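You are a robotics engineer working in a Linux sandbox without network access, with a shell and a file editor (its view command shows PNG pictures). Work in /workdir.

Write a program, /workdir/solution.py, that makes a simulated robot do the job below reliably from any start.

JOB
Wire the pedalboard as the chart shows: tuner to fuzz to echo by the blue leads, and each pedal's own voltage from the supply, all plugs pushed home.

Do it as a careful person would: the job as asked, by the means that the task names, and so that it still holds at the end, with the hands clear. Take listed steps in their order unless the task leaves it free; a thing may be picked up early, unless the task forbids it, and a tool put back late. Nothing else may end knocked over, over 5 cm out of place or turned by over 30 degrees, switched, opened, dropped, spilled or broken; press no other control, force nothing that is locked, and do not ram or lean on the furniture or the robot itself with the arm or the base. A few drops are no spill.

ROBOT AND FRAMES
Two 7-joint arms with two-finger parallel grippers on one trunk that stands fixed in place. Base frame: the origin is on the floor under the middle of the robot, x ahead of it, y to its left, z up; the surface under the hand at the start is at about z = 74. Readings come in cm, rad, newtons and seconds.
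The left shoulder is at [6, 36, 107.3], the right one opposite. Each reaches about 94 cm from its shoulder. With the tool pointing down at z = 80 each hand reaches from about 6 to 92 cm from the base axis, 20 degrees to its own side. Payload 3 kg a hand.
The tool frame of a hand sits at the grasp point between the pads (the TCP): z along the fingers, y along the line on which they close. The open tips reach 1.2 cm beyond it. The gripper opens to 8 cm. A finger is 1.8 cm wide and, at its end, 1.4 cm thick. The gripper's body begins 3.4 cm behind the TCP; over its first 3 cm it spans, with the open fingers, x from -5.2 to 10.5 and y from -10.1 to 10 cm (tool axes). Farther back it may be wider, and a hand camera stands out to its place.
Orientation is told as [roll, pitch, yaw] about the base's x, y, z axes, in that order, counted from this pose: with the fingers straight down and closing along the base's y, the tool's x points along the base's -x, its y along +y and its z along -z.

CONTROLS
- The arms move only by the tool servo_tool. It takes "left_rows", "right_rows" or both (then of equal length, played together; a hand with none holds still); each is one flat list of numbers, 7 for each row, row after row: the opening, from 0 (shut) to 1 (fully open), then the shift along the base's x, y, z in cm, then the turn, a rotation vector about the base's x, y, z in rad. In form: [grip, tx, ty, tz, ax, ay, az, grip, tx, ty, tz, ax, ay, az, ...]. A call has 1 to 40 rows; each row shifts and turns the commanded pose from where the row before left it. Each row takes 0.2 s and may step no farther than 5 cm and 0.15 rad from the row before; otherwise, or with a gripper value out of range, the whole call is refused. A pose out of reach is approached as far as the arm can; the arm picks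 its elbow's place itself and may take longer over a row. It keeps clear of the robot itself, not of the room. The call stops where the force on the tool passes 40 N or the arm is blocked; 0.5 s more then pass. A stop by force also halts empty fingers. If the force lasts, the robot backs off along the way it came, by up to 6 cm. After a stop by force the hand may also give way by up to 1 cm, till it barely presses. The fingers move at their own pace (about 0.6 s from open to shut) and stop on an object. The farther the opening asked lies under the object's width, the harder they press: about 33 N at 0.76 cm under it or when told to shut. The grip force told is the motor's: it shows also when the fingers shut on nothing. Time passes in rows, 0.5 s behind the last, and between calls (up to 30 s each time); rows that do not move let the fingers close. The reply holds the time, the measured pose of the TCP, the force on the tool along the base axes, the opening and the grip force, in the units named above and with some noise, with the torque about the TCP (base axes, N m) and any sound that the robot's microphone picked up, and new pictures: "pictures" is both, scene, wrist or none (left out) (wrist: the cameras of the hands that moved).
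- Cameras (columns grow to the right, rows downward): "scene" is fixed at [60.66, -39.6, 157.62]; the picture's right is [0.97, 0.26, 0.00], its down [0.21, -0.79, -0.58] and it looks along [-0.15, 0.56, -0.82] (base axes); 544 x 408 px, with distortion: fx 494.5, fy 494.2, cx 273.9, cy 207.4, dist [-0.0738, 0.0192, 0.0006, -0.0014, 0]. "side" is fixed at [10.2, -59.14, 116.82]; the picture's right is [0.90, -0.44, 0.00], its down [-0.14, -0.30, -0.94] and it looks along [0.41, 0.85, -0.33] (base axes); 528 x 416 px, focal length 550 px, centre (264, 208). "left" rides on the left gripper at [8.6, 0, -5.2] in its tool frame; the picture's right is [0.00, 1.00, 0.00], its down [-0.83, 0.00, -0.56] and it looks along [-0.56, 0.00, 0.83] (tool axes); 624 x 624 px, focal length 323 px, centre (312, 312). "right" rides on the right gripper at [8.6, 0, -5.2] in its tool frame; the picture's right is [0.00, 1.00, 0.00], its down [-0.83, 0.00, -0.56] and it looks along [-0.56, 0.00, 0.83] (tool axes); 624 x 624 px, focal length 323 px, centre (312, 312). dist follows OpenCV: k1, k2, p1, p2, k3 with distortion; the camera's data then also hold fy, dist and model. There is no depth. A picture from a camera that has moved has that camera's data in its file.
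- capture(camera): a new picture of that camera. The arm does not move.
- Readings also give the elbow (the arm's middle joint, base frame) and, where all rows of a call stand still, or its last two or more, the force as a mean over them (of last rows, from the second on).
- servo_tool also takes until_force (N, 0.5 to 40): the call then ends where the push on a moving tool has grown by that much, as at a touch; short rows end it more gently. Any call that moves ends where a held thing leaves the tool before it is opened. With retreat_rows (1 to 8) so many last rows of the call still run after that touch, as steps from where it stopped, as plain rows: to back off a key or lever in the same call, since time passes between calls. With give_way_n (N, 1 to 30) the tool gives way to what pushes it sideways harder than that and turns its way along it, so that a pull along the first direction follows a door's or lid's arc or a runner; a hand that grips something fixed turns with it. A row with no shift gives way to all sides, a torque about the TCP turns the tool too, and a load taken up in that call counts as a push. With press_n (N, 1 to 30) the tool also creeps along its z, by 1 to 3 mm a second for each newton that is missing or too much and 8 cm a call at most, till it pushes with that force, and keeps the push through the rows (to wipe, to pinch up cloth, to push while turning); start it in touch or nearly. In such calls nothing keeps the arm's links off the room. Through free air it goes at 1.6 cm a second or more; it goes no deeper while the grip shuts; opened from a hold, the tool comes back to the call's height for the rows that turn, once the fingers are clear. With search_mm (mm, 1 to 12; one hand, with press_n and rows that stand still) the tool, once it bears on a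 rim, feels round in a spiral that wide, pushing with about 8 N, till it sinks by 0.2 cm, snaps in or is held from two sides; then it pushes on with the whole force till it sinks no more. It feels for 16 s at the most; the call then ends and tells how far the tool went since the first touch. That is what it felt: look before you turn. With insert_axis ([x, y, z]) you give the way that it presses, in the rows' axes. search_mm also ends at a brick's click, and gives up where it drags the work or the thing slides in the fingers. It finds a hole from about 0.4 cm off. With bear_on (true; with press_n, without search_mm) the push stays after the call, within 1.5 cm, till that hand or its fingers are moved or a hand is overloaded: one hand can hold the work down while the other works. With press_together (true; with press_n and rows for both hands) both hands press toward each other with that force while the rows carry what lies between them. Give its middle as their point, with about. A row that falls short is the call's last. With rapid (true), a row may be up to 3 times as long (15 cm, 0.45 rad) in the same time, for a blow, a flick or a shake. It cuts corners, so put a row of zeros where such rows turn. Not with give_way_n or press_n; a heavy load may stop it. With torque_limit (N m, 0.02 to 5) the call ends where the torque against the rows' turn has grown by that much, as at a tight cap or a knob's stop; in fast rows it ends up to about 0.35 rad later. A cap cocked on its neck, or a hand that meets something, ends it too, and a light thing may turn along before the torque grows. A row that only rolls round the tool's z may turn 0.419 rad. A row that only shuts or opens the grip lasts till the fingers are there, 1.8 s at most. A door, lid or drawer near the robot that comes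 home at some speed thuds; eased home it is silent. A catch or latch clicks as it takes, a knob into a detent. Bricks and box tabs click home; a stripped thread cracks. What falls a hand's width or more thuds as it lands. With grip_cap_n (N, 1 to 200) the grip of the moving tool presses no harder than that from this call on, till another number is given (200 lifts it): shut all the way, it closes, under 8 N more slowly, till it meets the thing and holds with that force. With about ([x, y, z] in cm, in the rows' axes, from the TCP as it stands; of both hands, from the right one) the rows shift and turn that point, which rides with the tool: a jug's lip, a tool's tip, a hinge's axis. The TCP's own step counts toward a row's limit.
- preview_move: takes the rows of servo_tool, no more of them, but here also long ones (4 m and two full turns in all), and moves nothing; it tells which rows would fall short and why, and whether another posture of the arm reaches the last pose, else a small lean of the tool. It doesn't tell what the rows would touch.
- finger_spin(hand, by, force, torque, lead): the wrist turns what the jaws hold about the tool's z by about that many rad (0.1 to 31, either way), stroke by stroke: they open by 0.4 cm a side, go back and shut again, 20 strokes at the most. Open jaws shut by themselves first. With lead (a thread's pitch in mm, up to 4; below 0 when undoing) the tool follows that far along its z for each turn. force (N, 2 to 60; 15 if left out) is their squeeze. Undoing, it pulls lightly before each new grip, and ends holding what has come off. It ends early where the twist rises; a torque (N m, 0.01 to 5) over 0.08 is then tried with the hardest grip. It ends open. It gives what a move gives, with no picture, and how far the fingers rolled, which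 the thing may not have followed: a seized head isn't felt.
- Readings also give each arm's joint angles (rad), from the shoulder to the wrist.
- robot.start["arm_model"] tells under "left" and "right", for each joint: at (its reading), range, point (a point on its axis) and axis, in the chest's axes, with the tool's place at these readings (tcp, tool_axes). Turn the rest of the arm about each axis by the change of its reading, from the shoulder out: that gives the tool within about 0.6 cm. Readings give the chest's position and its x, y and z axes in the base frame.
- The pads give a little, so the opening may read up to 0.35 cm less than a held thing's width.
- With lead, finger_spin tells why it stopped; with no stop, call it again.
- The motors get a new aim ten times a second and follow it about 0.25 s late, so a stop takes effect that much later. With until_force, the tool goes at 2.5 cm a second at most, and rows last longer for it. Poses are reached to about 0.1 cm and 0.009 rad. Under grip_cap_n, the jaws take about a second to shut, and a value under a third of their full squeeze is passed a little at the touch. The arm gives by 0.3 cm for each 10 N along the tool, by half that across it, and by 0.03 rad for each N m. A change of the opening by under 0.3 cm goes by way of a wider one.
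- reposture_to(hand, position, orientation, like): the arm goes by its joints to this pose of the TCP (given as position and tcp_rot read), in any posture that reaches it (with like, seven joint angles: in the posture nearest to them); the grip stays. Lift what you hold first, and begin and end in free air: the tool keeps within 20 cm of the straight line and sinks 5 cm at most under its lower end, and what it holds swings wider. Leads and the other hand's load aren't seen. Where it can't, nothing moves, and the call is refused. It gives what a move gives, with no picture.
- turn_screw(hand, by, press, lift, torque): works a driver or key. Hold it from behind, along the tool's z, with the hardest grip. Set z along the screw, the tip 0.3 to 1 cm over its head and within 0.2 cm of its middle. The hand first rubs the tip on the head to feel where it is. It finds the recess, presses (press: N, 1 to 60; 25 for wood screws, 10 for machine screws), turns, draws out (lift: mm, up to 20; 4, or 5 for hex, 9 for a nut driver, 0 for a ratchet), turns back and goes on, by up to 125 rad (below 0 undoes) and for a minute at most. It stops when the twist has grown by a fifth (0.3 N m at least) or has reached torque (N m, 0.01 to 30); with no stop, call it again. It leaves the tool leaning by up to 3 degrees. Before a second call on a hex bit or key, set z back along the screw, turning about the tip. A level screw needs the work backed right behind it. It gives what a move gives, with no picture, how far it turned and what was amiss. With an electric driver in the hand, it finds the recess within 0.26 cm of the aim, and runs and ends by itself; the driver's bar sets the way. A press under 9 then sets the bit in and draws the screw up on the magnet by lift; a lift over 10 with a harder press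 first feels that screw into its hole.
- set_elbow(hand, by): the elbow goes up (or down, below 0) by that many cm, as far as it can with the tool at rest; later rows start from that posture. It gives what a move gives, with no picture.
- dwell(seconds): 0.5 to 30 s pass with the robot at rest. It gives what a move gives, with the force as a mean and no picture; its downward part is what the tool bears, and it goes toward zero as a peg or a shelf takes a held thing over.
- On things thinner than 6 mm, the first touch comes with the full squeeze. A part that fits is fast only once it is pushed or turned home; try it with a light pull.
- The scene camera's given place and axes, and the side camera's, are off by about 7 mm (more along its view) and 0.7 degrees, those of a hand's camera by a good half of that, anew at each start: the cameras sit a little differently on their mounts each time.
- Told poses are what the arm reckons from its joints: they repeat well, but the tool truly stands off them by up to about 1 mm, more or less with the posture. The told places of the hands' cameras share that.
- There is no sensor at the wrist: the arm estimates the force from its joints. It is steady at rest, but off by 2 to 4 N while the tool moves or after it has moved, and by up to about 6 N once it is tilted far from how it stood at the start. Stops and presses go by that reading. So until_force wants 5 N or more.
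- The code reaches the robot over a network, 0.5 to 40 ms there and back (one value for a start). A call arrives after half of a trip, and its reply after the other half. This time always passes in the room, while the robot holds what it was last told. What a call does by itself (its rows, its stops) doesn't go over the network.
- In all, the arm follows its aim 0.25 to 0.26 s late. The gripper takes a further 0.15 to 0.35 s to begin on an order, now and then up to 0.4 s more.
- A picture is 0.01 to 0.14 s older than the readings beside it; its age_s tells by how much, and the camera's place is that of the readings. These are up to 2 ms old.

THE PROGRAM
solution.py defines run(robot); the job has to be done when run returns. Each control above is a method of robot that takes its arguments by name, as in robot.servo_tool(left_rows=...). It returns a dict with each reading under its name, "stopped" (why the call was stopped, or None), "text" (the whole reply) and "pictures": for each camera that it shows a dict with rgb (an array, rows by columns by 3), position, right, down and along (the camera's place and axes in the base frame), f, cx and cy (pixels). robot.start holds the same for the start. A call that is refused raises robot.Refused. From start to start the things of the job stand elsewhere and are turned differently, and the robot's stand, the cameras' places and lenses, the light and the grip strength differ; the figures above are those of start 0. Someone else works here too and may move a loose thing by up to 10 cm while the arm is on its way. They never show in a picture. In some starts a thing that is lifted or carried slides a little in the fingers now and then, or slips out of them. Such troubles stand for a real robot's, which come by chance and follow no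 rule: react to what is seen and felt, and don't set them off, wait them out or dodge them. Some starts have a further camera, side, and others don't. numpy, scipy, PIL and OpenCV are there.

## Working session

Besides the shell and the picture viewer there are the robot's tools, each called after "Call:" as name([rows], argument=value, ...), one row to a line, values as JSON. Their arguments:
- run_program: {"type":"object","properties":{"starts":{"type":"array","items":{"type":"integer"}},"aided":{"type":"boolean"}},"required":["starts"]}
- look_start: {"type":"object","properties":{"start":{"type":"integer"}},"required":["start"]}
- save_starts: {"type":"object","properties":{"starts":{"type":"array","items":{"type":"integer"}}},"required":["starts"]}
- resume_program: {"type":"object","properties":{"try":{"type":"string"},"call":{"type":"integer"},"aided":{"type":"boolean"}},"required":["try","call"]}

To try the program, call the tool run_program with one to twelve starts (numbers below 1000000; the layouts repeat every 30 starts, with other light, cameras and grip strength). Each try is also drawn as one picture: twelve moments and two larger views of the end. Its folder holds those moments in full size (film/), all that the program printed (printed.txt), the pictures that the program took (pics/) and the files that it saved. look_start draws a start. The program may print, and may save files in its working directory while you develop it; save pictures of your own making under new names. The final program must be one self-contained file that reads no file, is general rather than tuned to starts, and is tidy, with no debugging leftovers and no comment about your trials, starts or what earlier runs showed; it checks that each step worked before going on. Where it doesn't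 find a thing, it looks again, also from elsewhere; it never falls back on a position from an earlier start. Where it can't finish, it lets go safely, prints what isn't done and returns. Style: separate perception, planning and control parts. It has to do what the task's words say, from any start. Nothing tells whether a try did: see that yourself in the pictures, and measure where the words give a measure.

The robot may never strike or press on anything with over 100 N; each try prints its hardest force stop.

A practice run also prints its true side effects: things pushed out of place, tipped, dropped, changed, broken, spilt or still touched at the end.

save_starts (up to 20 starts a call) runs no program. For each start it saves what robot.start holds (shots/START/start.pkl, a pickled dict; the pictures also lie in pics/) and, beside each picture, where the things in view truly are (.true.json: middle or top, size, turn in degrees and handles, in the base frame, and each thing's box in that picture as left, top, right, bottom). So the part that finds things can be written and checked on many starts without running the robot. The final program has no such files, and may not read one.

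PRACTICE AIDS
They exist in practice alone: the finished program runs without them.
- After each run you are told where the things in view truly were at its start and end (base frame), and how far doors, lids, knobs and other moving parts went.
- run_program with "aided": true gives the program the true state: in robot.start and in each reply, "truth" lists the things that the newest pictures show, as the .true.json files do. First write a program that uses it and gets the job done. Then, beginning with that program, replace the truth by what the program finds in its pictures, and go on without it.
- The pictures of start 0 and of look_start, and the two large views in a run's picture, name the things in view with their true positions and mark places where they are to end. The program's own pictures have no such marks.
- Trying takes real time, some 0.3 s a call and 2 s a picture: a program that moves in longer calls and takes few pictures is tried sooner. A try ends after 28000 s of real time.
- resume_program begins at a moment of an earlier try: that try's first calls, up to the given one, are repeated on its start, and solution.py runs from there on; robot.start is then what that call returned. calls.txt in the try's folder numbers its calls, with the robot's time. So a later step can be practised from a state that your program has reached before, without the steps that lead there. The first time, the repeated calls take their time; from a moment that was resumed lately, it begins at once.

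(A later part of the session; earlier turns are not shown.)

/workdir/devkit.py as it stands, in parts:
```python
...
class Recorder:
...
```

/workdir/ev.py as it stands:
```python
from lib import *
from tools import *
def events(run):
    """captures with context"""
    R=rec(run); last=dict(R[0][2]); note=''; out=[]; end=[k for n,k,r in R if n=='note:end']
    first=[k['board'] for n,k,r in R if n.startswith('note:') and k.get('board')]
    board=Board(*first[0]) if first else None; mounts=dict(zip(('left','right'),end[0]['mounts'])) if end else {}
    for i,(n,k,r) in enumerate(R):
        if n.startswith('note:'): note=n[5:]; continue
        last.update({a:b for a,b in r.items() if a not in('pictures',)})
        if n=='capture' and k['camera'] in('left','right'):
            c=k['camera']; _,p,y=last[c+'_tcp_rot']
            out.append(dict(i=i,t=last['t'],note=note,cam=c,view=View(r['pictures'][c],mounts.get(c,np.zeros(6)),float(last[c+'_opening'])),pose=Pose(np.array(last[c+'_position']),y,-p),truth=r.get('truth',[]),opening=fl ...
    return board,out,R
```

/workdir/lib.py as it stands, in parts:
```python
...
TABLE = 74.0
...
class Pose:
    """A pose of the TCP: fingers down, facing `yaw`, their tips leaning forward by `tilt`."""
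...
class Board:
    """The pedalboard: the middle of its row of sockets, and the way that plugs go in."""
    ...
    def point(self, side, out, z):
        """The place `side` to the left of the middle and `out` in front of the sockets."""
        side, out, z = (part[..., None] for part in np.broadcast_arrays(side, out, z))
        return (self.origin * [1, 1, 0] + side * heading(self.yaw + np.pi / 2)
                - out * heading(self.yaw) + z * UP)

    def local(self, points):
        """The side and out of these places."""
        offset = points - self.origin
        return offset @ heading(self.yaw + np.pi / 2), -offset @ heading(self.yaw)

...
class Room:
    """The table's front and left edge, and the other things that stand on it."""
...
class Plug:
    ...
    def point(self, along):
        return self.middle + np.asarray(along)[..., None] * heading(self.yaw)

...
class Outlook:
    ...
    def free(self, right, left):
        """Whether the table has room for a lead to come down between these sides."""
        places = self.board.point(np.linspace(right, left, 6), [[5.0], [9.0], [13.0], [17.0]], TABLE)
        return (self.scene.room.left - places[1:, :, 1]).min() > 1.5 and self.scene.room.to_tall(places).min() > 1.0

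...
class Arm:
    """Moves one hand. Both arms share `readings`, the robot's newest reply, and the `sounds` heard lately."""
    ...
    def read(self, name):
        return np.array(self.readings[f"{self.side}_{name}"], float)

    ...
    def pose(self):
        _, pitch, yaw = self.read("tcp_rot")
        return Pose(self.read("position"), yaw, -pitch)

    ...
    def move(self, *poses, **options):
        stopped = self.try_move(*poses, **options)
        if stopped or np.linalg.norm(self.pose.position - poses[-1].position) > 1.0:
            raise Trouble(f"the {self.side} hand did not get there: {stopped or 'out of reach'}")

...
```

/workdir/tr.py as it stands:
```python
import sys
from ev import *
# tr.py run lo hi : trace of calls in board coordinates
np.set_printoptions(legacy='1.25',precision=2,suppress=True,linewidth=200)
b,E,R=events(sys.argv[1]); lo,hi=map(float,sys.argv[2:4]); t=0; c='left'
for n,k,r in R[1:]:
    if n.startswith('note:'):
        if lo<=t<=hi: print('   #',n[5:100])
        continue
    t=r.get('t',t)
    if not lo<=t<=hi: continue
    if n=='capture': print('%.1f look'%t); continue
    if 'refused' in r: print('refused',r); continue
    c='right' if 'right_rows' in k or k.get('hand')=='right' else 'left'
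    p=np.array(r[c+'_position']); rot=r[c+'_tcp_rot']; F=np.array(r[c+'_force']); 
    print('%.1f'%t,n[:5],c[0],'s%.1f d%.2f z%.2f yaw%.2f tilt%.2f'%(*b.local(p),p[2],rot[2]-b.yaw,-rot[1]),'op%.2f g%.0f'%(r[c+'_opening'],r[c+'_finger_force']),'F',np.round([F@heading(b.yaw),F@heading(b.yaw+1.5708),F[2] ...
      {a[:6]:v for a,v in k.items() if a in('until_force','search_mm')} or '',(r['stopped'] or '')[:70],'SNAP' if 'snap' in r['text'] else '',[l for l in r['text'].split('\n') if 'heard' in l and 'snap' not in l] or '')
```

View /workdir/tmp/a.png

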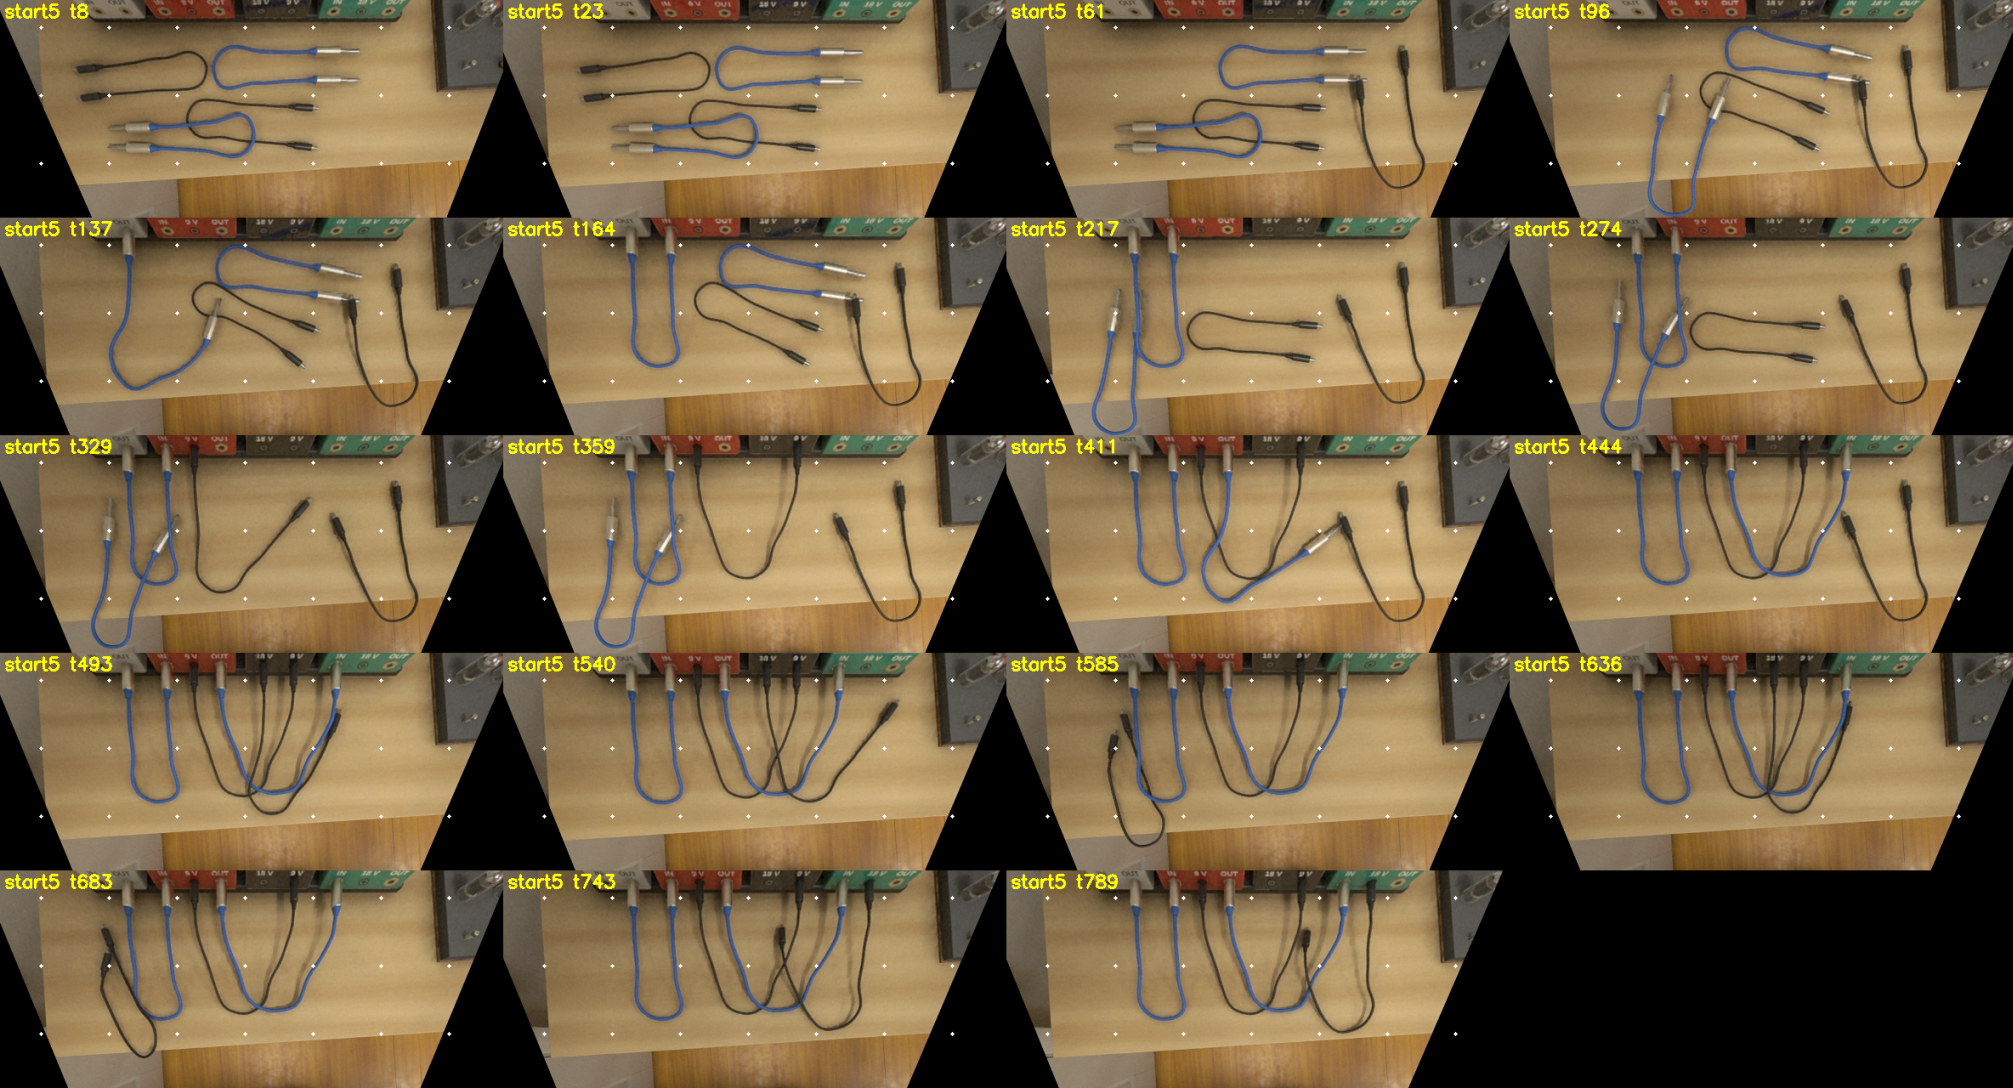

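```bash
cd /workdir; python rp.py 020_start5:540,743,789 020_start1:465,511 020_start3:388,434; cat src/c_table.py
```

```text
020_start5 540 ['tuner out', 'fuzz in', 'fuzz 9 V', 'supply 9 V', 'fuzz out', 'echo in', 'supply 18 V']
   black s-20.7 d4.4 y-0.65 q0.85 []
020_start5 743 ['tuner out', 'fuzz in', 'fuzz 9 V', 'supply 9 V', 'fuzz out', 'echo in', 'echo 18 V']
   black s-4.7 d5.5 y0.13 q0.65 []
020_start5 789 ['tuner out', 'fuzz in', 'fuzz 9 V', 'supply 9 V', 'fuzz out', 'echo in', 'echo 18 V']
   black s-7.9 d6.0 y-0.02 q0.66 []
020_start1 465 ['tuner out', 'fuzz in', 'echo in', 'fuzz out', 'fuzz 9 V', 'supply 9 V', 'supply 18 V']
   black s-15.4 d6.9 y-0.62 q0.83 ['y-0.45 t0.00 o2.1 c5.2', 'y-0.27 t0.00 o2.5 c5.5', 'y-0.45 t0.00 o2.1 c5.8']
020_start1 511 ['tuner out', 'fuzz in', 'echo in', 'fuzz out', 'fuzz 9 V', 'supply 9 V', 'supply 18 V']
   black s-15.5 d7.4 y-0.67 q0.85 ['y-0.50 t0.00 o2.1 c4.4', 'y-0.32 t0.00 o2.5 c4.6', 'y-0.50 t0.00 o2.0 c4.8']
020_start3 388 ['fuzz 9 V', 'supply 9 V', 'fuzz out', 'echo in', 'fuzz in', 'tuner out', 'supply 18 V']
   black s-13.0 d6.3 y-0.49 q0.62 []
020_start3 434 ['fuzz 9 V', 'supply 9 V', 'fuzz out', 'echo in', 'fuzz in', 'tuner out', 'supply 18 V']
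   black s-22.1 d7.4 y-0.93 q0.92 ['y-0.58 t0.26 o3.1 c3.2', 'y-0.58 t0.26 o3.1 c3.4']
   black s-3.7 d12.0 y3.10 q0.58 []
# ======================================================================================
# Perception: the table and the leads on it
# ======================================================================================

@dataclass(frozen=True, eq=False)
class Grid:
    """Cells over the table: rows along x, columns along y."""
    corner: np.ndarray
    shape: tuple
    per_cm: float

    @classmethod
    def around(cls, points, margin, per_cm):
        low, high = points.min(0)[:2] - margin, points.max(0)[:2] + margin
        return cls(low, tuple(np.int32((high - low) * per_cm)), per_cm)

    def places(self, z):
        flat = np.moveaxis(np.indices(self.shape), 0, -1) / self.per_cm + self.corner
        return np.dstack([flat, np.full(self.shape, z)])

    def at(self, layer, points, outside=0):
        """The layer's values at these places."""
        row, column = (np.int32((points[..., k] - self.corner[k]) * self.per_cm + 0.5) for k in (0, 1))
        inside = (row >= 0) & (row < self.shape[0]) & (column >= 0) & (column < self.shape[1])
        return np.where(inside, layer[row * inside, column * inside], outside)

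    def disc(self, radius):
        size = 2 * int(round(radius * self.per_cm)) + 1
        return cv2.getStructuringElement(cv2.MORPH_ELLIPSE, (size, size))

    def distance_to(self, mask):
        return cv2.distanceTransform(np.uint8(~mask), cv2.DIST_L2, 5) / self.per_cm


def tint(rgb):
    """Blue and green over red, as logarithms: alike in light and in shade."""
    logs = np.log(np.float32(rgb) + 4)
    return logs[..., [2, 1]] - logs[..., :1]


class Ground:
    """What one view shows at the level of the table, as layers from 0 to 1 on a grid."""
    LEVEL = TABLE + 0.6

    def __init__(self, view, board, grid):
        self.view, self.grid, self.places = view, grid, grid.places(self.LEVEL)
        side, out = board.local(self.places)
        self.seen = view.shows(self.places) & ((out > 0.8) | (abs(side) > BOARD_HALF_WIDTH + 0.8))
        rgb = view.sample(view.rgb, self.places)
        middle = self.seen & (abs(side) < 30) & (out > 3) & (out < 17)
        wood = np.median(rgb[middle if middle.any() else self.seen], 0)
        rgb[~self.seen] = wood
        backdrop = cv2.medianBlur(rgb, 2 * int(2.2 * grid.per_cm) + 1)
        off_colour = (tint(backdrop) - tint(wood)) / [0.2, 0.08]
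        self.wooden = (self.seen & (np.hypot(off_colour[..., 0], off_colour[..., 1]) < 1)
                       & (backdrop[..., 0] > 0.42 * wood[0]))

        rgb = cv2.GaussianBlur(np.float32(rgb), (0, 0), 0.7)
        level = np.float32(backdrop[..., 1]) + 4
        self.blue = np.clip((rgb[..., 2] - rgb[..., 0]) / level / 0.4, 0, 1)
        self.black = np.clip((0.8 - rgb.max(-1) / (backdrop.max(-1) + 1.0)) / 0.45, 0, 1) * (1 - self.blue)
        self.grey = np.clip((tint(rgb) - tint(backdrop))[..., 0] / 0.22, 0, 1) * (1 - self.blue)
        self.solid = np.maximum.reduce([self.blue, self.grey, np.clip(2 * self.black - 0.8, 0, 1)])

    def cord(self, kind):
        return self.blue if kind is PATCH else self.black


class Room:
    """The table's front and left edge, and the other things that stand on it."""

    def __init__(self, views, board):
        self.grid = Grid.around(board.point([-48, 48, -48, 48], [-14, -14, 40, 40], 0), 0, 4)
        grounds = [Ground(view, board, self.grid) for view in views]
        seen, wooden = (np.any([getattr(ground, name) for ground in grounds], 0) for name in ("seen", "wooden"))
        places = self.grid.places(TABLE)
        x, y = places[:, 0, 0], places[0, :, 1]
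        side, out = board.local(places)
        share = np.where(seen, wooden - 0.5, 0.0)
        self.front = x[np.cumsum((share * (abs(side) < 20) * (out > 2)).sum(1)).argmin()]
        self.left = y[np.cumsum((share * (side > 0) * (out > 2))[x > self.front].sum(0)).argmax()]
        other = ~wooden & (self.to_edge(places) > 1.0) & (abs(side) > BOARD_HALF_WIDTH + np.where(out > 3, -3, 3))
        other &= seen | (side < 0)
        other = cv2.morphologyEx(np.uint8(other), cv2.MORPH_OPEN, self.grid.disc(1.5))
        self.tall = cv2.morphologyEx(other, cv2.MORPH_CLOSE, self.grid.disc(4.0)) > 0
        self.tall_distance = self.grid.distance_to(self.tall)

    def to_edge(self, points):
        return np.minimum(points[..., 0] - self.front, self.left - points[..., 1])

    def to_tall(self, points):
        return self.grid.at(self.tall_distance, points)


@dataclass(frozen=True, eq=False)
class Plug:
    """A plug that lies level."""
    kind: Kind
    middle: np.ndarray
    yaw: float
    quality: float = 1.0

    def point(self, along):
        return self.middle + np.asarray(along)[..., None] * heading(self.yaw)

    def gap(self, points):
        """How far these places lie outside the plug, as seen from above."""
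        kind, offset = self.kind, points - self.middle
        along, across = offset @ heading(self.yaw), abs(offset @ heading(self.yaw + np.pi / 2))
        return np.minimum(np.maximum.reduce([across - kind.radius, kind.body[0] - along, along - kind.body[1]]),
                          np.maximum.reduce([across - kind.shaft_radius, kind.boot - along, along - kind.tip]))

    def overlaps(self, other):
        return self.gap(other.middle) < 0.3

    def same_as(self, other, within=1.5):
        return (self.kind is other.kind and np.linalg.norm((self.middle - other.middle)[:2]) < within
                and abs(wrap(self.yaw - other.yaw)) < 0.5)


def strip(start, end, offsets):
    return np.array(list(product(np.arange(start, end + 0.01, 0.2), offsets)))


# How a plug looks from above: a layer, its weight, and the places (along, across) to average it over.
LOOKS = {
    PATCH: [("blue", 0.2, strip(-4.9, -3.7, [0])), ("blue", 0.3, strip(-3.35, -2.95, [-0.3, 0, 0.3])),
            ("grey", 0.3, strip(-2.4, 0.4, [-0.55, 0, 0.55])), ("grey", 0.2, strip(1.0, 3.4, [-0.15, 0.15])),
            ("blue", -0.3, strip(-2.5, -1.7, [-0.3, 0.3])), ("solid", -0.3, strip(-2.4, 0.4, [-1.05, 1.05])),
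            ("solid", -0.3, strip(1.3, 3.5, [-0.7, 0.7]))],
    POWER: [("black", 0.2, strip(-3.6, -1.4, [0])), ("black", 0.45, strip(-1.1, 1.1, [-0.38, 0, 0.38])),
            ("grey", 0.25, strip(-1.1, 1.1, [-0.4, 0.4])), ("grey", 0.1, strip(1.5, 1.9, [0])),
            ("black", -0.3, strip(-1.1, 1.1, [-0.9, 0.9])), ("black", -0.3, strip(-3.5, -2.3, [-0.55, 0.55])),
            ("black", -0.45, strip(1.8, 3.2, [-0.3, 0, 0.3]))],
}
LIKELY_PLUG, CLEAR_PLUG = 0.58, 0.72
MOST_FLAWS = 12.0
CORD_STEP = 0.6


def plug_quality(ground, kind, middles, yaws):
    """How well plugs at these middles (n, 2) and yaws (n) match the picture."""
    ahead = np.stack([np.cos(yaws), np.sin(yaws)], -1)[:, None]
    left = ahead[..., ::-1] * [-1, 1]
    return sum(weight * ground.grid.at(getattr(ground, layer), middles[:, None] + places[:, :1] * ahead
                                       + places[:, 1:] * left).mean(-1)
               for layer, weight, places in LOOKS[kind])


def refine_plug(ground, kind, middle, yaw):
    near = np.r_[middle[:2], yaw] + list(product(*[np.arange(-0.3, 0.31, 0.1)] * 2, np.arange(-0.1, 0.11, 0.025)))
    quality = plug_quality(ground, kind, near[:, :2], near[:, 2])
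    x, y, yaw = near[quality > quality.max() - 0.02].mean(0)
    return Plug(kind, np.array([x, y, TABLE + kind.radius]), wrap(yaw), quality.max())


def find_plugs(ground, room, kind, least):
    """What looks like a plug of this kind on the table, the clearest first; both ways round where in doubt."""
    anchor = -3.15 if kind is PATCH else 0.0
    thick = cv2.blur(ground.cord(kind), (7, 7)) > 0.72
    seeds = ground.places[::2, ::2, :2][thick[::2, ::2]]
    seeds = seeds[(room.to_edge(seeds) > -1.0) & (room.to_tall(seeds) > 0.5)]
    yaws = np.tile(np.radians(np.arange(0, 360, 10)), len(seeds))
    anchors = np.repeat(seeds, 36, 0)
    middles = anchors - anchor * np.c_[np.cos(yaws), np.sin(yaws)]
    quality = plug_quality(ground, kind, middles, yaws)
    found = []
    while len(quality) and quality.max() > least - 0.12:
        best = quality.argmax()
        found.append(refine_plug(ground, kind, middles[best], yaws[best]))
        quality[(found[-1].gap(np.c_[anchors, 0 * yaws]) < 0.3) | (np.hypot(*(anchors - anchors[best]).T) < 0.3)] = -1
    found.sort(key=lambda plug: -plug.quality)
    plugs = []
    for k, plug in enumerate(found[:8]):
        if plug.quality > least and not any(better.overlaps(plug) for better in found[:k]):
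            flipped = refine_plug(ground, kind, plug.middle, plug.yaw + np.pi)
            plugs += [plug, flipped] if kind is POWER and flipped.quality > plug.quality - 0.16 else [plug]
    return plugs


def follow_cord(ground, plug, ends):
    """Follow the cord from a plug, to each of the plugs `ends`.

    Returns for each of them, and last for an open end, the best way's flaws and its places.
    """
    step, turns, width = CORD_STEP, np.linspace(-0.39, 0.39, 13), 250
    along_cord = cv2.GaussianBlur(ground.cord(plug.kind), (0, 0), 0.08 * ground.grid.per_cm)
    support = np.maximum.reduce([np.minimum(1.15 * along_cord, 1), 0.65 * ground.blue, 0.45 * ~ground.seen])
    ways = plug.point([[plug.kind.boot]])[..., :2]
    angles, bends, flaws = np.array([plug.yaw + np.pi]), np.zeros(1), np.zeros(1)
    found = [(np.inf, None)] * (len(ends) + 1)
    for length in np.arange(step, CORD_LENGTH + 5, step):
        parent, turn = np.repeat(np.arange(len(ways)), len(turns)), np.tile(turns, len(ways))
        angles = angles[parent] + turn
        heads = ways[parent, -1] + step * np.c_[np.cos(angles), np.sin(angles)]
        flaws = (flaws[parent] + step * (1 - ground.grid.at(support, heads, 0.45))
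                 + 2.0 * (turn - bends[parent]) ** 2 + 0.7 * turn ** 2)
        order = flaws.argsort()
        cells = np.int64(np.c_[heads[order] / 0.2, angles[order] / 0.15]) @ [1 << 32, 1 << 16, 1]
        keep = order[np.sort(np.unique(cells, return_index=True)[1])[:width]]
        ways = np.concatenate([ways[parent[keep]], heads[keep, None]], 1)
        angles, bends, flaws = angles[keep], turn[keep], flaws[keep]
        if length < CORD_LENGTH:
            found[-1] = (flaws[0], ways[0])
        for k, end in enumerate(ends):
            total = (flaws + 2 * np.hypot(*(ways[:, -1] - end.point(end.kind.boot)[:2]).T)
                     + 4 * (1 - np.cos(angles - end.yaw)) + max(abs(length - CORD_LENGTH) - 2, 0))
            found[k] = min(found[k], (total.min(), ways[total.argmin()]), key=lambda way: way[0])
    return found


@dataclass(frozen=True, eq=False)
class Lead:
    """A lead as seen: its loose plugs, and its cord from the first of them on."""
    plugs: tuple
    cord: np.ndarray

    @property
    def kind(self):
        return self.plugs[0].kind

    @cached_property
    def turning(self):
        """How far the cord turns to the left; zero where it is not all seen, or may be misread where it crosses itself."""
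        steps, third = np.diff(self.cord, axis=0), len(self.cord) // 3
        turning = wrap(np.diff(np.arctan2(steps[:, 1], steps[:, 0]))).sum()
        apart = np.linalg.norm(self.cord[:third, None] - self.cord[-third:], axis=-1).min()
        return turning * (len(self.plugs) == 2 and apart > 1.0 and 1.5 < abs(turning) < 4.5)

    def bend(self, plug):
        """1 if the cord bends round to the left of this plug, -1 if to the right, 0 if that is unsure."""
        return int(np.sign(self.turning)) * (-1 if plug is self.plugs[0] else 1)

    @cached_property
    def apex(self):
        """The middle of the cord's bend, facing the plugs."""
        place = self.cord[len(self.cord) // 2]
        x, y = np.mean([plug.middle[:2] for plug in self.plugs], 0) - place
        return Pose(np.r_[place, TABLE], np.arctan2(y, x))

    @cached_property
    def spine(self):
        """Places close together along its middle line."""
        plugs = [plug.point(np.arange(self.kind.boot, self.kind.body[1], 0.15))[:, :2] for plug in self.plugs]
        return np.concatenate([*np.linspace(self.cord[:-1], self.cord[1:], 4, endpoint=False), *plugs, self.cord[-1:]])

    @cached_property
    def tree(self):
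        return cKDTree(self.spine)

    def gap(self, points):
        """How far these places lie outside the lead, as seen from above."""
        points = np.insert(points[..., :2], 2, 0.0, axis=-1)
        return np.minimum.reduce([self.tree.query(points[..., :2])[0] - self.kind.cord_radius,
                                  *(plug.gap(points) for plug in self.plugs)])


def seated_plug(board, socket):
    """A plug that is home in this socket."""
    return Plug(socket.kind, board.point(socket.side, socket.kind.seated, board.origin[2]), board.yaw)


def find_loose_leads(ground, plugs):
    """Pair plugs of one kind by their cords. A plug without a partner stands for a lead if it or its cord is clear."""
    ways = {plug: follow_cord(ground, plug, plugs) for plug in plugs}
    links = sorted(((ways[first][k], first, second) for first in plugs for k, second in enumerate(plugs)
                    if not first.overlaps(second)),
                   key=lambda link: link[0][0] - 10 * (link[1].quality + link[2].quality))
    leads, left = [], list(plugs)
    for (flaws, cord), first, second in links:
        lenience = 2.0 if min(first.quality, second.quality) > CLEAR_PLUG + 0.08 else 1.0
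        if flaws < lenience * MOST_FLAWS and first in left and second in left:
            leads.append(Lead((first, second), cord))
            left = [plug for plug in left if not (first.overlaps(plug) or second.overlaps(plug))]
    halves = []
    for plug in left:
        flaws, cord = ways[plug][-1]
        known = any(np.median(lead.gap(cord)) < 0.3 or lead.plugs[0].overlaps(plug) for lead in leads + halves)
        if not known and (plug.quality > CLEAR_PLUG or flaws < MOST_FLAWS / 2):
            halves.append(Lead((plug,), cord))
    if len(leads) == 1 and len(halves) == 2 and halves[0].plugs[0].same_as(halves[1].plugs[0], within=7.0):
        first, second = halves
        return leads + [Lead(first.plugs + second.plugs, np.r_[first.cord[:23], second.cord[22::-1]])]
    return leads + halves


def find_other_end(ground, plugs, seated, strangers):
    """The lead that hangs on the plug `seated`, or None if its loose plug is not among `plugs`.

    `strangers` are the plugs of the other loose lead of this kind as last seen; None if there is no such lead.
    """
    kind = seated.kind
    boot = ground.view.cast(seated.point(kind.boot), ground.LEVEL)
    anchor = replace(seated, middle=boot - kind.boot * heading(seated.yaw))
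    ways = {plug: follow_cord(ground, plug, plugs + [anchor]) for plug in plugs}

    def doubt(own):
        rest = [ways[first][k][0] for first in plugs for k, second in enumerate(plugs)
                if not first.overlaps(second) and not (own and (own.overlaps(first) or own.overlaps(second)))]
        other_lead = 0.0 if strangers is None else min(rest + [MOST_FLAWS])
        if own is None:
            return other_lead + MOST_FLAWS + (3.0 if strangers is None else -3.0)
        nearest = min([np.linalg.norm(own.middle - plug.middle) for plug in strangers or []], default=np.inf)
        return (other_lead + min(ways[own][-2][0], MOST_FLAWS) + np.interp(nearest, [1.0, 4.0], [8.0, 0.0])
                + 25 * max(CLEAR_PLUG - own.quality, 0) - own.quality - 5.0 * (other_lead < MOST_FLAWS / 2 and strangers is not None))

    plug = min([*plugs, None], key=doubt)
    return plug and Lead((plug,), ways[plug][-2][1])


def lies_under(ground, lead, other):
    """Whether `other`, a lead of the other colour, lies on `lead` somewhere."""
    blue, black = (lead, other) if lead.kind is PATCH else (other, lead)
    crossing = black.spine[blue.gap(black.spine) < -0.1]
    hidden = ground.grid.at(cv2.dilate(ground.black, np.ones((3, 3))), crossing) < 0.5
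    return len(crossing) > 1 and (hidden.mean() > 0.15 if lead is black else hidden.mean() < 0.3)
```

```bash
cd /workdir; awk '$0 ~ /./' runs/020_start5/calls.txt | awk 'NR<3'; grep -n -E " 4(4[0-9]|5[0-9]|6[0-9])\.[0-9]" runs/020_start5/calls.txt | cut -c1-140; python tr.py 020_start5 444 492 | cut -c1-170; cat build.py devkit.py
```

```text
1 1.3 s reposture_to
2 3.1 s servo_tool
189:189 442.1 s servo_tool
190:190 444.2 s servo_tool
191:191 444.2 s capture
192:192 447.3 s servo_tool
193:193 447.4 s capture
194:194 449.6 s servo_tool
195:195 452.9 s servo_tool
196:196 454.1 s servo_tool
197:197 462.6 s servo_tool
444.2 servo l s0.0 d12.00 z101.00 yaw-0.00 tilt-0.15 op7.97 g0 F [2 2 0]    
444.2 look
   # Taking a black plug to supply 18 V with the left hand.
447.3 servo l s-11.2 d5.61 z87.03 yaw0.56 tilt-0.01 op2.67 g0 F [3 0 1]    
447.3 look
449.6 servo l s-13.9 d10.03 z79.94 yaw0.47 tilt0.00 op2.67 g0 F [0 1 2]    
452.9 servo l s-13.8 d10.10 z75.36 yaw0.47 tilt0.00 op2.67 g0 F [3 1 4] {'until_': 8.0}   
454.1 servo l s-13.8 d10.10 z75.36 yaw0.47 tilt0.00 op0.97 g40 F [3 2 3]    
462.6 servo l s-8.2 d8.55 z93.34 yaw0.47 tilt0.00 op0.97 g40 F [-1 -1  0] {'until_': 8.0}   
471.1 servo l s-4.4 d7.66 z112.59 yaw0.47 tilt0.00 op0.97 g39 F [ 1 -1  0] {'until_': 8.0}   
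471.9 servo l s-4.3 d7.61 z113.07 yaw0.47 tilt0.00 op0.97 g40 F [ 2 -1  0] {'until_': 8.0}   
473.8 servo l s-16.1 d5.06 z113.04 yaw0.00 tilt0.00 op0.97 g40 F [0 0 2]    
478.0 servo l s-16.1 d10.05 z80.89 yaw0.00 tilt0.01 op0.97 g40 F [3 2 1]    
479.9 servo l s-2.5 d12.54 z80.39 yaw-0.00 tilt-0.00 op0.97 g40 F [2 0 2]    
479.9 look
482.5 servo l s-2.4 d4.14 z78.49 yaw-0.00 tilt0.11 op0.97 g40 F [2 2 2]    
485.1 servo l s-2.4 d2.13 z78.45 yaw0.00 tilt0.11 op0.97 g41 F [1 1 2] {'until_': 15.0} stopped in row 10 (left hand): the force on the tool changed by as muc SNAP 
   #   push True -0.16 -1.25
486.2 servo l s-2.4 d2.12 z78.45 yaw0.00 tilt0.11 op1.86 g0 F [1 1 2]    
487.8 servo l s-2.4 d2.11 z86.98 yaw0.00 tilt0.11 op1.86 g0 F [2 1 0]    
import sys,glob
parts=[open(f).read().strip('\n') for f in sorted(glob.glob('/workdir/src/*.py'))]
text='\n\n\n'.join(parts)+'\n'
open('/workdir/lib.py','w').write(text)
if len(sys.argv)>1 and sys.argv[1]!='final':
    text+='\n\n'+open('/workdir/devkit.py').read()+'\n\n'+open('/workdir/'+sys.argv[1]).read()
if len(sys.argv)>1: open('/workdir/solution.py','w').write(text)
# dev only: records every reply for replay
import pickle as _pickle, time as _time
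class Recorder:
    def __init__(self, robot):
        self._r=robot; self.real={}; self.start=robot.start; self.Refused=robot.Refused
        self._f=open('rec.pkl','wb'); _pickle.dump(('start',{},dict(robot.start)),self._f); self._f.flush()
    def note(self,name,**k):
        _pickle.dump(('note:'+name,k,None),self._f); self._f.flush()
    def __getattr__(self,name):
        def call(**k):
            t=_time.time()
            try: r=getattr(self._r,name)(**k)
            except self._r.Refused as e:
                _pickle.dump((name,k,{'refused':str(e)}),self._f); self._f.flush(); raise
            self.real[name]=self.real.get(name,0)+_time.time()-t; r=dict(r,real=_time.time()-t)
            _pickle.dump((name,k,dict(r)),self._f); self._f.flush(); return r
        return call
```

```bash
cd /workdir; sed -n 194,204p runs/020_start5/calls.txt; PYTHONPATH=. python - <<'E'
from ev import *
b,E,R=events('020_start5')
print(b.origin,b.yaw)
for n,k,r in R:
    if n.startswith('note:end'): print(k)
room=Room([e['view'] for e in E[:3]],b); print(room.front,room.left, b.local(np.array([room.front,b.origin[1],0])))
for n,k,r in R:
    if r and 'truth' in r: 
        print([ (t['name'],np.round(t['centre'],1).tolist(),t.get('size')) for t in r['truth']]); break
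E
```

```text
194 449.6 s servo_tool
195 452.9 s servo_tool
196 454.1 s servo_tool
197 462.6 s servo_tool
198 471.1 s servo_tool
199 471.9 s servo_tool
200 473.8 s servo_tool
201 478.0 s servo_tool
202 479.9 s servo_tool
203 479.9 s capture
204 482.5 s servo_toolTraceback (most recent call last):
  File "<stdin>", line 1, in <module>
  File "/workdir/ev.py", line 1, in <module>
    from lib import *
  File "/workdir/lib.py", line 10, in <module>
    import cv2
ModuleNotFoundError: No module named 'cv2'
```

```bash
cd /workdir; python - <<'E'
from ev import *
b,E,R=events('020_start5')
print(b.origin,b.yaw)
for n,k,r in R:
    if n.startswith('note:end'): print(k)
room=Room([e['view'] for e in E[:3]],b); print(room.front,room.left, b.local(np.array([room.front,b.origin[1],0])))
for n,k,r in R:
    if r and 'truth' in r: 
        print([ (t['name'],np.round(t['centre'],1).tolist(),t.get('size')) for t in r['truth']]); break
E
echo $PYTHONPATH
```

```text
[71.13829989 16.63979921 77.93874232] -0.06841039682811101
{'board': (array([71.13829989, 16.63979921, 77.93874232]), np.float64(-0.06841039682811101)), 'mounts': (array([ 0.33799365,  0.00939507, -0.60931626,  0.00200575, -0.00947584,
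        0.00176251]), array([0., 0., 0., 0., 0., 0.]))}
49.45072466494431 47.295076302801334 (np.float64(-1.4824986508743092), np.float64(21.63684627528491))
[('blue patch lead', [55.4, 23.1, 74.6], None), ('patch plug', [54.5, 34.5, 74.7], [1.4, 1.4, 7.2]), ('patch plug', [57.4, 34.3, 74.7], [1.4, 1.4, 7.2]), ('blue patch lead', [65.2, 15.4, 74.3], None), ('patch plug', [66.6, 4.0, 74.7], [1.4, 1.4, 7.2]), ('patch plug', [62.4, 4.3, 74.7], [1.4, 1.4, 7.2]), ('black power lead', [65.2, 30.1, 74.3], None), ('power plug', [62.4, 40.2, 74.5], [1.1, 1.1, 4.4]), ('power plug', [66.6, 40.5, 74.5], [1.1, 1.1, 4.4]), ('black power lead', [57.5, 19.4, 74.3], None), ('power plug', [58.8, 9.0, 74.5], [1.1, 1.1, 4.4]), ('power plug', [53.1, 9.5, 74.5], [1.1, 1.1, 4.4]), ('door lever', [38.9, 60.1, 102.1], None), ('fuse', [62.5, -13.4, 76.0], [0.6, 0.6, 3.2]), ('pilot bulb', [62.5, -18.6, 76.5], [1.0, 1.0, 2.7]), ('door', [10.0, 60.1, 99.9], None)]
```

```bash
cd /workdir; cat > x_land.py <<'E'
# experiment: landings of a held black plug (resume 020_start5 call 199)
TRIALS=[(-16,13,10,0),(-16,13,16,0),(-16,15,20,0),(-16,17,24,0),(-16,15,20,5),(-19,15,20,0),(-13,15,20,0),(-16,15,20,0),(-16,13,20,0),(-16,15,17,8),(-19,15,17,12),(-16,17,20,3)]
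def run(robot):
    robot=Recorder(robot); R=dict(robot.start)
    R.setdefault('arm_model',None)
    class K:
        def __init__(s,*a): pass
    globals()['Kinematics']=K
    R['arm_model']={'left':None}; R.setdefault('chest position',[0,0,0]); R.setdefault('chest axes',None)
    arm=Arm(robot,'left',R,set()); arm.asked_opening=0.0
    b=Board(np.array([71.138,16.640,77.939]),-0.0684); sock=-2.4
    def P(s,d,z,t=0.0): return Pose(b.point(s,d,TABLE+z),b.yaw,t)
    def where():
        r=robot.capture(camera='scene'); me=arm.pose.position
        ps=[t for t in r.get('truth',[]) if t['name']=='power plug' and np.linalg.norm(np.array(t['centre'])-me)>2.5 and b.local(np.array(t['centre']))[1]>2]
        if not ps:
            r=robot.capture(camera='left')
            ps=[t for t in r.get('truth',[]) if t['name']=='power plug' and np.linalg.norm(np.array(t['centre'])-me)>2.5 and b.local(np.array(t['centre']))[1]>2]
        return ' '.join('(%.1f %.1f z%.1f y%.0f)'%(*b.local(np.array(t['centre'])),t['centre'][2]-TABLE,(t.get('turn',t.get('yaw',0))+90-np.degrees(b.yaw)+90)%180-90) for t in ps)
    for side,touch,end,shift in TRIALS:
        out=[]
        arm.move(P(side,touch-8,39),speed=14.0,turn_rate=0.6,eased=True)
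        arm.move(P(side,touch-8,33),P(side+shift,end,7),speed=10.0); out.append(where())
        arm.move(P(sock,12.5,6.3),P(sock,4.1,6.5,0.1),P(sock,3.5,4.5,0.1),speed=10.0); out.append(where())
        print((side,touch,end,shift),' | '.join(out),flush=True)
        arm.move(P(sock,9,9),P(-4,7.6,22),P(-4,7.6,39),speed=12.0)
E
python build.py x_land.py
```

```text
(no output)
```

Call:
resume_program(try="020_start5", call=199, aided=true)

```text
start 5: the program ran to its end; ended at 638 s after 72 calls; force stops 0; side effects: pb power2 a is still touched; picture: runs/021_start5/film.png
truly, at the start (base frame, cm): blue patch lead middle [55.4, 23.1, 74.6]; patch plug middle [54.5, 34.5, 74.7], turned -5.0 degrees; patch plug middle [57.4, 34.3, 74.7], turned -2.0 degrees; blue patch lead middle [65.2, 15.4, 74.3]; patch plug middle [66.6, 4.0, 74.7], turned 176.0 degrees; patch plug middle [62.4, 4.3, 74.7], turned 176.0 degrees; black power lead middle [65.2, 30.1, 74.3]; power plug middle [62.4, 40.2, 74.5], turned 4.0 degrees; power plug middle [66.6, 40.5, 74.5], turned 4.0 degrees; black power lead middle [57.5, 19.4, 74.3]; power plug middle [58.8, 9.0, 74.5], turned 173.0 degrees; power plug middle [53.1, 9.5, 74.5], turned 170.0 degrees; door lever middle [38.9, 60.1, 102.1], turned to -0.0 degrees (shut 0.0, open 40.0); fuse middle [62.5, -13.4, 76.0], turned -90.0 degrees; pilot bulb middle [62.5, -18.6, 76.5], turned -90.0 degrees; door middle [10.0, 60.1, 99.9], turned to 0.0 degrees (shut 0.0, open 100.0)
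truly, at the end (base frame, cm): blue patch lead middle [60.4, 30.6, 76.0]; patch plug middle [71.6, 32.4, 77.8], turned -94.0 degrees; patch plug middle [71.3, 27.2, 77.8], turned -94.0 degrees; blue patch lead middle [59.6, 13.4, 76.2]; patch plug middle [70.8, 20.0, 77.8], turned -94.0 degrees; patch plug middle [69.8, 4.9, 77.8], turned -94.0 degrees; black power lead middle [58.1, 15.4, 98.6]; power plug middle [64.1, 13.3, 112.3], turned -92.0 degrees; power plug middle [58.1, 15.4, 80.3], turned 89.0 degrees; black power lead middle [60.3, 17.9, 75.9]; power plug middle [70.4, 23.7, 77.8], turned -93.0 degrees; power plug middle [69.5, 10.5, 77.8], turned -94.0 degrees; pedalboard middle [77.3, 16.4, 77.9], turned -94.0 degrees; pilot bulb middle [62.5, -18.6, 76.5], turned -90.0 degrees; wiring chart middle [96.2, 16.8, 87.7], turned -94.0 degrees; rectifier valve middle [74.2, -13.4, 79.4], turned -65.0 degrees
truly, parts that move: door lever turns from 0 (shut) to 40 (open) degrees: -0 at the start, -0 to -0 on the way, -0 at the end; door turns from 0 (shut) to 100 (open) degrees: 0 at the start, 0 to 0 on the way, 0 at the end
(-16, 13, 10, 0) (-13.1 5.6 z0.6 y37) | (-13.0 6.2 z0.6 y-18)
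(-16, 13, 16, 0) (-22.0 8.0 z0.6 y4) | (-20.7 9.1 z0.6 y-48)
(-16, 15, 20, 0) (-22.3 10.0 z0.6 y1) | (-21.0 10.9 z0.6 y-54)
(-16, 17, 24, 0) (-22.2 12.9 z0.6 y2) | (-21.2 13.7 z0.6 y-63)
(-16, 15, 20, 5) (-22.3 10.2 z0.6 y-14) | (-21.1 10.9 z0.6 y-54)
(-19, 15, 20, 0) (-25.6 10.5 z0.6 y-2) | (-23.3 12.3 z0.6 y-65)
(-13, 15, 20, 0) (-19.3 11.5 z0.6 y6) | (-18.7 11.6 z0.6 y-50)
(-16, 15, 20, 0) (-14.8 12.2 z0.6 y24) | (-15.3 11.5 z0.6 y-44)
(-16, 13, 20, 0) (-21.1 10.8 z0.6 y3) | (-20.2 11.3 z0.6 y-53)
(-16, 15, 17, 8) (-24.0 11.2 z0.6 y-33) | (-22.6 11.7 z0.6 y-61)
(-19, 15, 17, 12) (-23.0 14.0 z0.6 y-43) | (-22.1 14.0 z0.6 y-66)
(-16, 17, 20, 3) (-25.6 10.0 z0.6 y-17) | (-23.4 11.7 z0.5 y-62)
```

```bash
cd /workdir; python - <<'E'
s=open('x_land.py').read()
import re
s=re.sub(r"TRIALS=.*\n","TRIALS=[(-11,15,20,5),(-11,15,20,5),(-11,14,19,5),(-11,14,19,8),(-13,14,19,5),(-13,14,19,5),(-9,14,19,5),(-13,14,19,3),(-13,14,19,8),(-16,14,19,3,'L'),(-16,14,19,3,'L'),(-16,14,19,5,'L'),(-16,14,19,0,'L'),(-16,14,19,-3,'L'),(-16,14,19,-5,'L')]\n",s)
s=s.replace("for side,touch,end,shift in TRIALS:","for n,(side,touch,end,shift,*lay) in enumerate(TRIALS):")
s=s.replace("        arm.move(P(sock,12.5,6.3),P(sock,4.1,6.5,0.1),P(sock,3.5,4.5,0.1),speed=10.0); out.append(where())",
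"""        if lay: arm.move(P(side+shift*0.3,10,6),P(side+shift*0.3,10,2.5),speed=10.0)
        else: arm.move(P(sock,12.5,6.3),P(sock,4.1,6.5,0.1),P(sock,3.5,4.5,0.1),speed=10.0)
        out.append(where())""")
s=s.replace("print((side,touch,end,shift),","print((side,touch,end,shift,*lay),")
s=s.replace("arm.move(P(sock,9,9),P(-4,7.6,22),P(-4,7.6,39),speed=12.0)","arm.move(P(side if lay else sock,9,9),P(-4,7.6,22),replace(P(-4,7.6,39),yaw=b.yaw+[0,1.0,-0.6][n%3]),speed=14.0)")
open('x_land.py','w').write(s)
E
python build.py x_land.py; python tr.py 020_start5 359 392 | cut -c1-120; grep -n -E " 3(7[0-9]|8[0-9]|9[0-9])\.[0-9] s" runs/020_start5/calls.txt
```

```text
359.2 servo l s0.0 d11.96 z101.01 yaw0.00 tilt-0.15 op7.97 g0 F [1 1 3]    
359.2 look
   # Taking a blue plug to fuzz out with the left hand.
362.9 repos l s0.0 d11.97 z101.02 yaw0.00 tilt-0.15 op7.97 g0 F [-1  1  1]    
364.6 servo l s19.9 d5.02 z87.02 yaw-0.06 tilt-0.00 op2.73 g0 F [1 1 2]    
364.6 look
366.2 servo l s20.1 d9.79 z79.93 yaw-0.09 tilt-0.00 op2.73 g0 F [1 0 0]    
369.5 servo l s20.1 d9.83 z75.38 yaw-0.09 tilt-0.00 op2.73 g0 F [1 2 4] {'until_': 8.0}   
370.7 servo l s20.1 d9.82 z75.38 yaw-0.09 tilt-0.00 op1.26 g40 F [0 1 4]    
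379.2 servo l s13.0 d8.17 z92.31 yaw-0.09 tilt-0.00 op1.26 g40 F [-1  3  0] {'until_': 8.0}   
387.8 servo l s7.6 d6.71 z111.02 yaw-0.09 tilt-0.00 op1.26 g40 F [ 0  2 -1] {'until_': 8.0}   
389.1 servo l s7.3 d6.61 z113.00 yaw-0.09 tilt-0.00 op1.26 g40 F [3 2 2] {'until_': 8.0}   
391.2 servo l s-3.8 d5.03 z113.02 yaw-0.00 tilt0.00 op1.26 g40 F [0 1 2]    
161:161 370.7 s servo_tool
162:162 379.2 s servo_tool
163:163 387.8 s servo_tool
164:164 389.1 s servo_tool
165:165 391.2 s servo_tool
166:166 395.3 s servo_tool
167:167 396.6 s servo_tool
168:168 396.7 s capture
169:169 399.2 s servo_tool
```

Call:
resume_program(try="020_start5", call=199, aided=true)

```text
start 5: the program ran to its end; ended at 665 s after 91 calls; force stops 0; side effects: pb power2 a is still touched; picture: runs/022_start5/film.png
truly, at the start (base frame, cm): blue patch lead middle [55.4, 23.1, 74.6]; patch plug middle [54.5, 34.5, 74.7], turned -5.0 degrees; patch plug middle [57.4, 34.3, 74.7], turned -2.0 degrees; blue patch lead middle [65.2, 15.4, 74.3]; patch plug middle [66.6, 4.0, 74.7], turned 176.0 degrees; patch plug middle [62.4, 4.3, 74.7], turned 176.0 degrees; black power lead middle [65.2, 30.1, 74.3]; power plug middle [62.4, 40.2, 74.5], turned 4.0 degrees; power plug middle [66.6, 40.5, 74.5], turned 4.0 degrees; black power lead middle [57.5, 19.4, 74.3]; power plug middle [58.8, 9.0, 74.5], turned 173.0 degrees; power plug middle [53.1, 9.5, 74.5], turned 170.0 degrees; door lever middle [38.9, 60.1, 102.1], turned to -0.0 degrees (shut 0.0, open 40.0); fuse middle [62.5, -13.4, 76.0], turned -90.0 degrees; pilot bulb middle [62.5, -18.6, 76.5], turned -90.0 degrees; door middle [10.0, 60.1, 99.9], turned to 0.0 degrees (shut 0.0, open 100.0)
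truly, at the end (base frame, cm): blue patch lead middle [60.4, 30.6, 76.0]; patch plug middle [71.6, 32.4, 77.8], turned -94.0 degrees; patch plug middle [71.3, 27.2, 77.8], turned -94.0 degrees; blue patch lead middle [59.6, 13.4, 76.2]; patch plug middle [70.8, 20.0, 77.8], turned -94.0 degrees; patch plug middle [69.8, 4.9, 77.8], turned -94.0 degrees; black power lead middle [59.6, 19.4, 98.9]; power plug middle [64.1, 12.8, 112.3], turned -126.0 degrees; power plug middle [58.1, 22.3, 80.8], turned 44.0 degrees; black power lead middle [60.3, 17.9, 75.9]; power plug middle [69.5, 10.5, 77.8], turned -94.0 degrees; pedalboard middle [77.3, 16.4, 77.9], turned -94.0 degrees; pilot bulb middle [62.5, -18.6, 76.5], turned -90.0 degrees; wiring chart middle [96.2, 16.8, 87.7], turned -94.0 degrees; rectifier valve middle [74.2, -13.4, 79.4], turned -65.0 degrees; small valve middle [68.4, -13.4, 78.2], turned -30.0 degrees
truly, parts that move: door lever turns from 0 (shut) to 40 (open) degrees: -0 at the start, -0 to -0 on the way, -0 at the end; door turns from 0 (shut) to 100 (open) degrees: 0 at the start, 0 to 0 on the way, 0 at the end
(-11, 15, 20, 5) (-11.5 10.6 z0.6 y8) | (-12.4 9.4 z0.6 y-30)
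(-11, 15, 20, 5) (-9.4 10.8 z0.6 y15) | (-11.0 8.8 z0.6 y-25)
(-11, 14, 19, 5) (-12.3 9.4 z0.6 y4) | (-12.9 8.7 z0.6 y-27)
(-11, 14, 19, 8) (-10.1 14.7 z0.6 y-7) | (-13.0 13.6 z0.6 y-51)
(-13, 14, 19, 5) (-18.2 9.5 z0.6 y-9) | (-17.7 9.5 z0.6 y-41)
(-13, 14, 19, 5) (-14.8 11.7 z0.6 y-5) | (-15.2 11.0 z0.6 y-42)
(-9, 14, 19, 5) (-5.3 14.4 z0.7 y17) | (-7.1 14.6 z0.7 y-42)
(-13, 14, 19, 3) (-17.4 11.0 z0.6 y-7) | (-17.1 10.8 z0.6 y-44)
(-13, 14, 19, 8) (-18.4 3.9 z0.7 y14) | (-17.4 4.7 z0.6 y-24)
(-16, 14, 19, 3, 'L') (-12.9 10.0 z0.6 y22) | (-13.0 9.8 z0.6 y36)
(-16, 14, 19, 3, 'L') (-21.5 12.2 z0.6 y-15) | (-21.5 12.2 z0.6 y-8)
(-16, 14, 19, 5, 'L') (-16.1 8.6 z0.6 y10) | (-16.1 8.6 z0.5 y16)
(-16, 14, 19, 0, 'L') (-14.1 10.5 z0.6 y32) | (-14.3 10.4 z0.6 y42)
(-16, 14, 19, -3, 'L') (-22.1 8.7 z0.6 y13) | (-22.2 8.6 z0.6 y20)
(-16, 14, 19, -5, 'L') (-17.6 10.9 z0.6 y35) |
```

```bash
cd /workdir; python - <<'E'
s=open('x_land.py').read()
s=s[:s.index("    for n,(side")]+'''    def free():
        r=robot.capture(camera='scene'); me=arm.pose.position
        ps=[np.array(t['centre']) for t in r.get('truth',[]) if t['name']=='power plug' and np.linalg.norm(np.array(t['centre'])-me)>2.5 and b.local(np.array(t['centre']))[1]>3]
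        return r['t'],(np.array(b.local(ps[0]))-b.local(me) if ps else np.array([np.nan]*2))
    arm.move(P(-16,7,39),speed=14.0,turn_rate=0.6,eased=True)
    t0=R['t']
    for wait in (0,2.0,3.0):
        if wait: robot.dwell(seconds=wait)
        L=[]
        for k in range(8):
            t,p=free(); L.append('%.2f:(%.1f %.1f)'%(t-t0,*p)); _time.sleep(0.15)
        print(' '.join(L),flush=True)
'''
open('x_swing.py','w').write(s)
E
python build.py x_swing.py; grep -n "def glide" -A14 src/e_kinematics.py
```

```text
5:def glide(start, end, step, turn, eased=False):
6-    """Poses from `start` to `end`, at most `step` and `turn` apart."""
7-    count = max(np.linalg.norm(end.position - start.position) / step,
8-                np.hypot(end.yaw - start.yaw, end.tilt - start.tilt) / turn)
9-    count = max(1, int(np.ceil(count * (1.5 if eased else 1))))
10-    shares = np.arange(1, count + 1) / count
11-    return [start.toward(end, share) for share in (shares ** 2 * (3 - 2 * shares) if eased else shares)]
12-
13-
14-class Kinematics:
15-    """Foresees an arm's postures, to keep its joints in range and its elbow within the shoulder's width."""
16-    ELBOW_OUT = 2.0
17-    LONGEST = 70.5        # from shoulder to wrist
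18-
19-    def __init__(self, model, chest, chest_axes):
```

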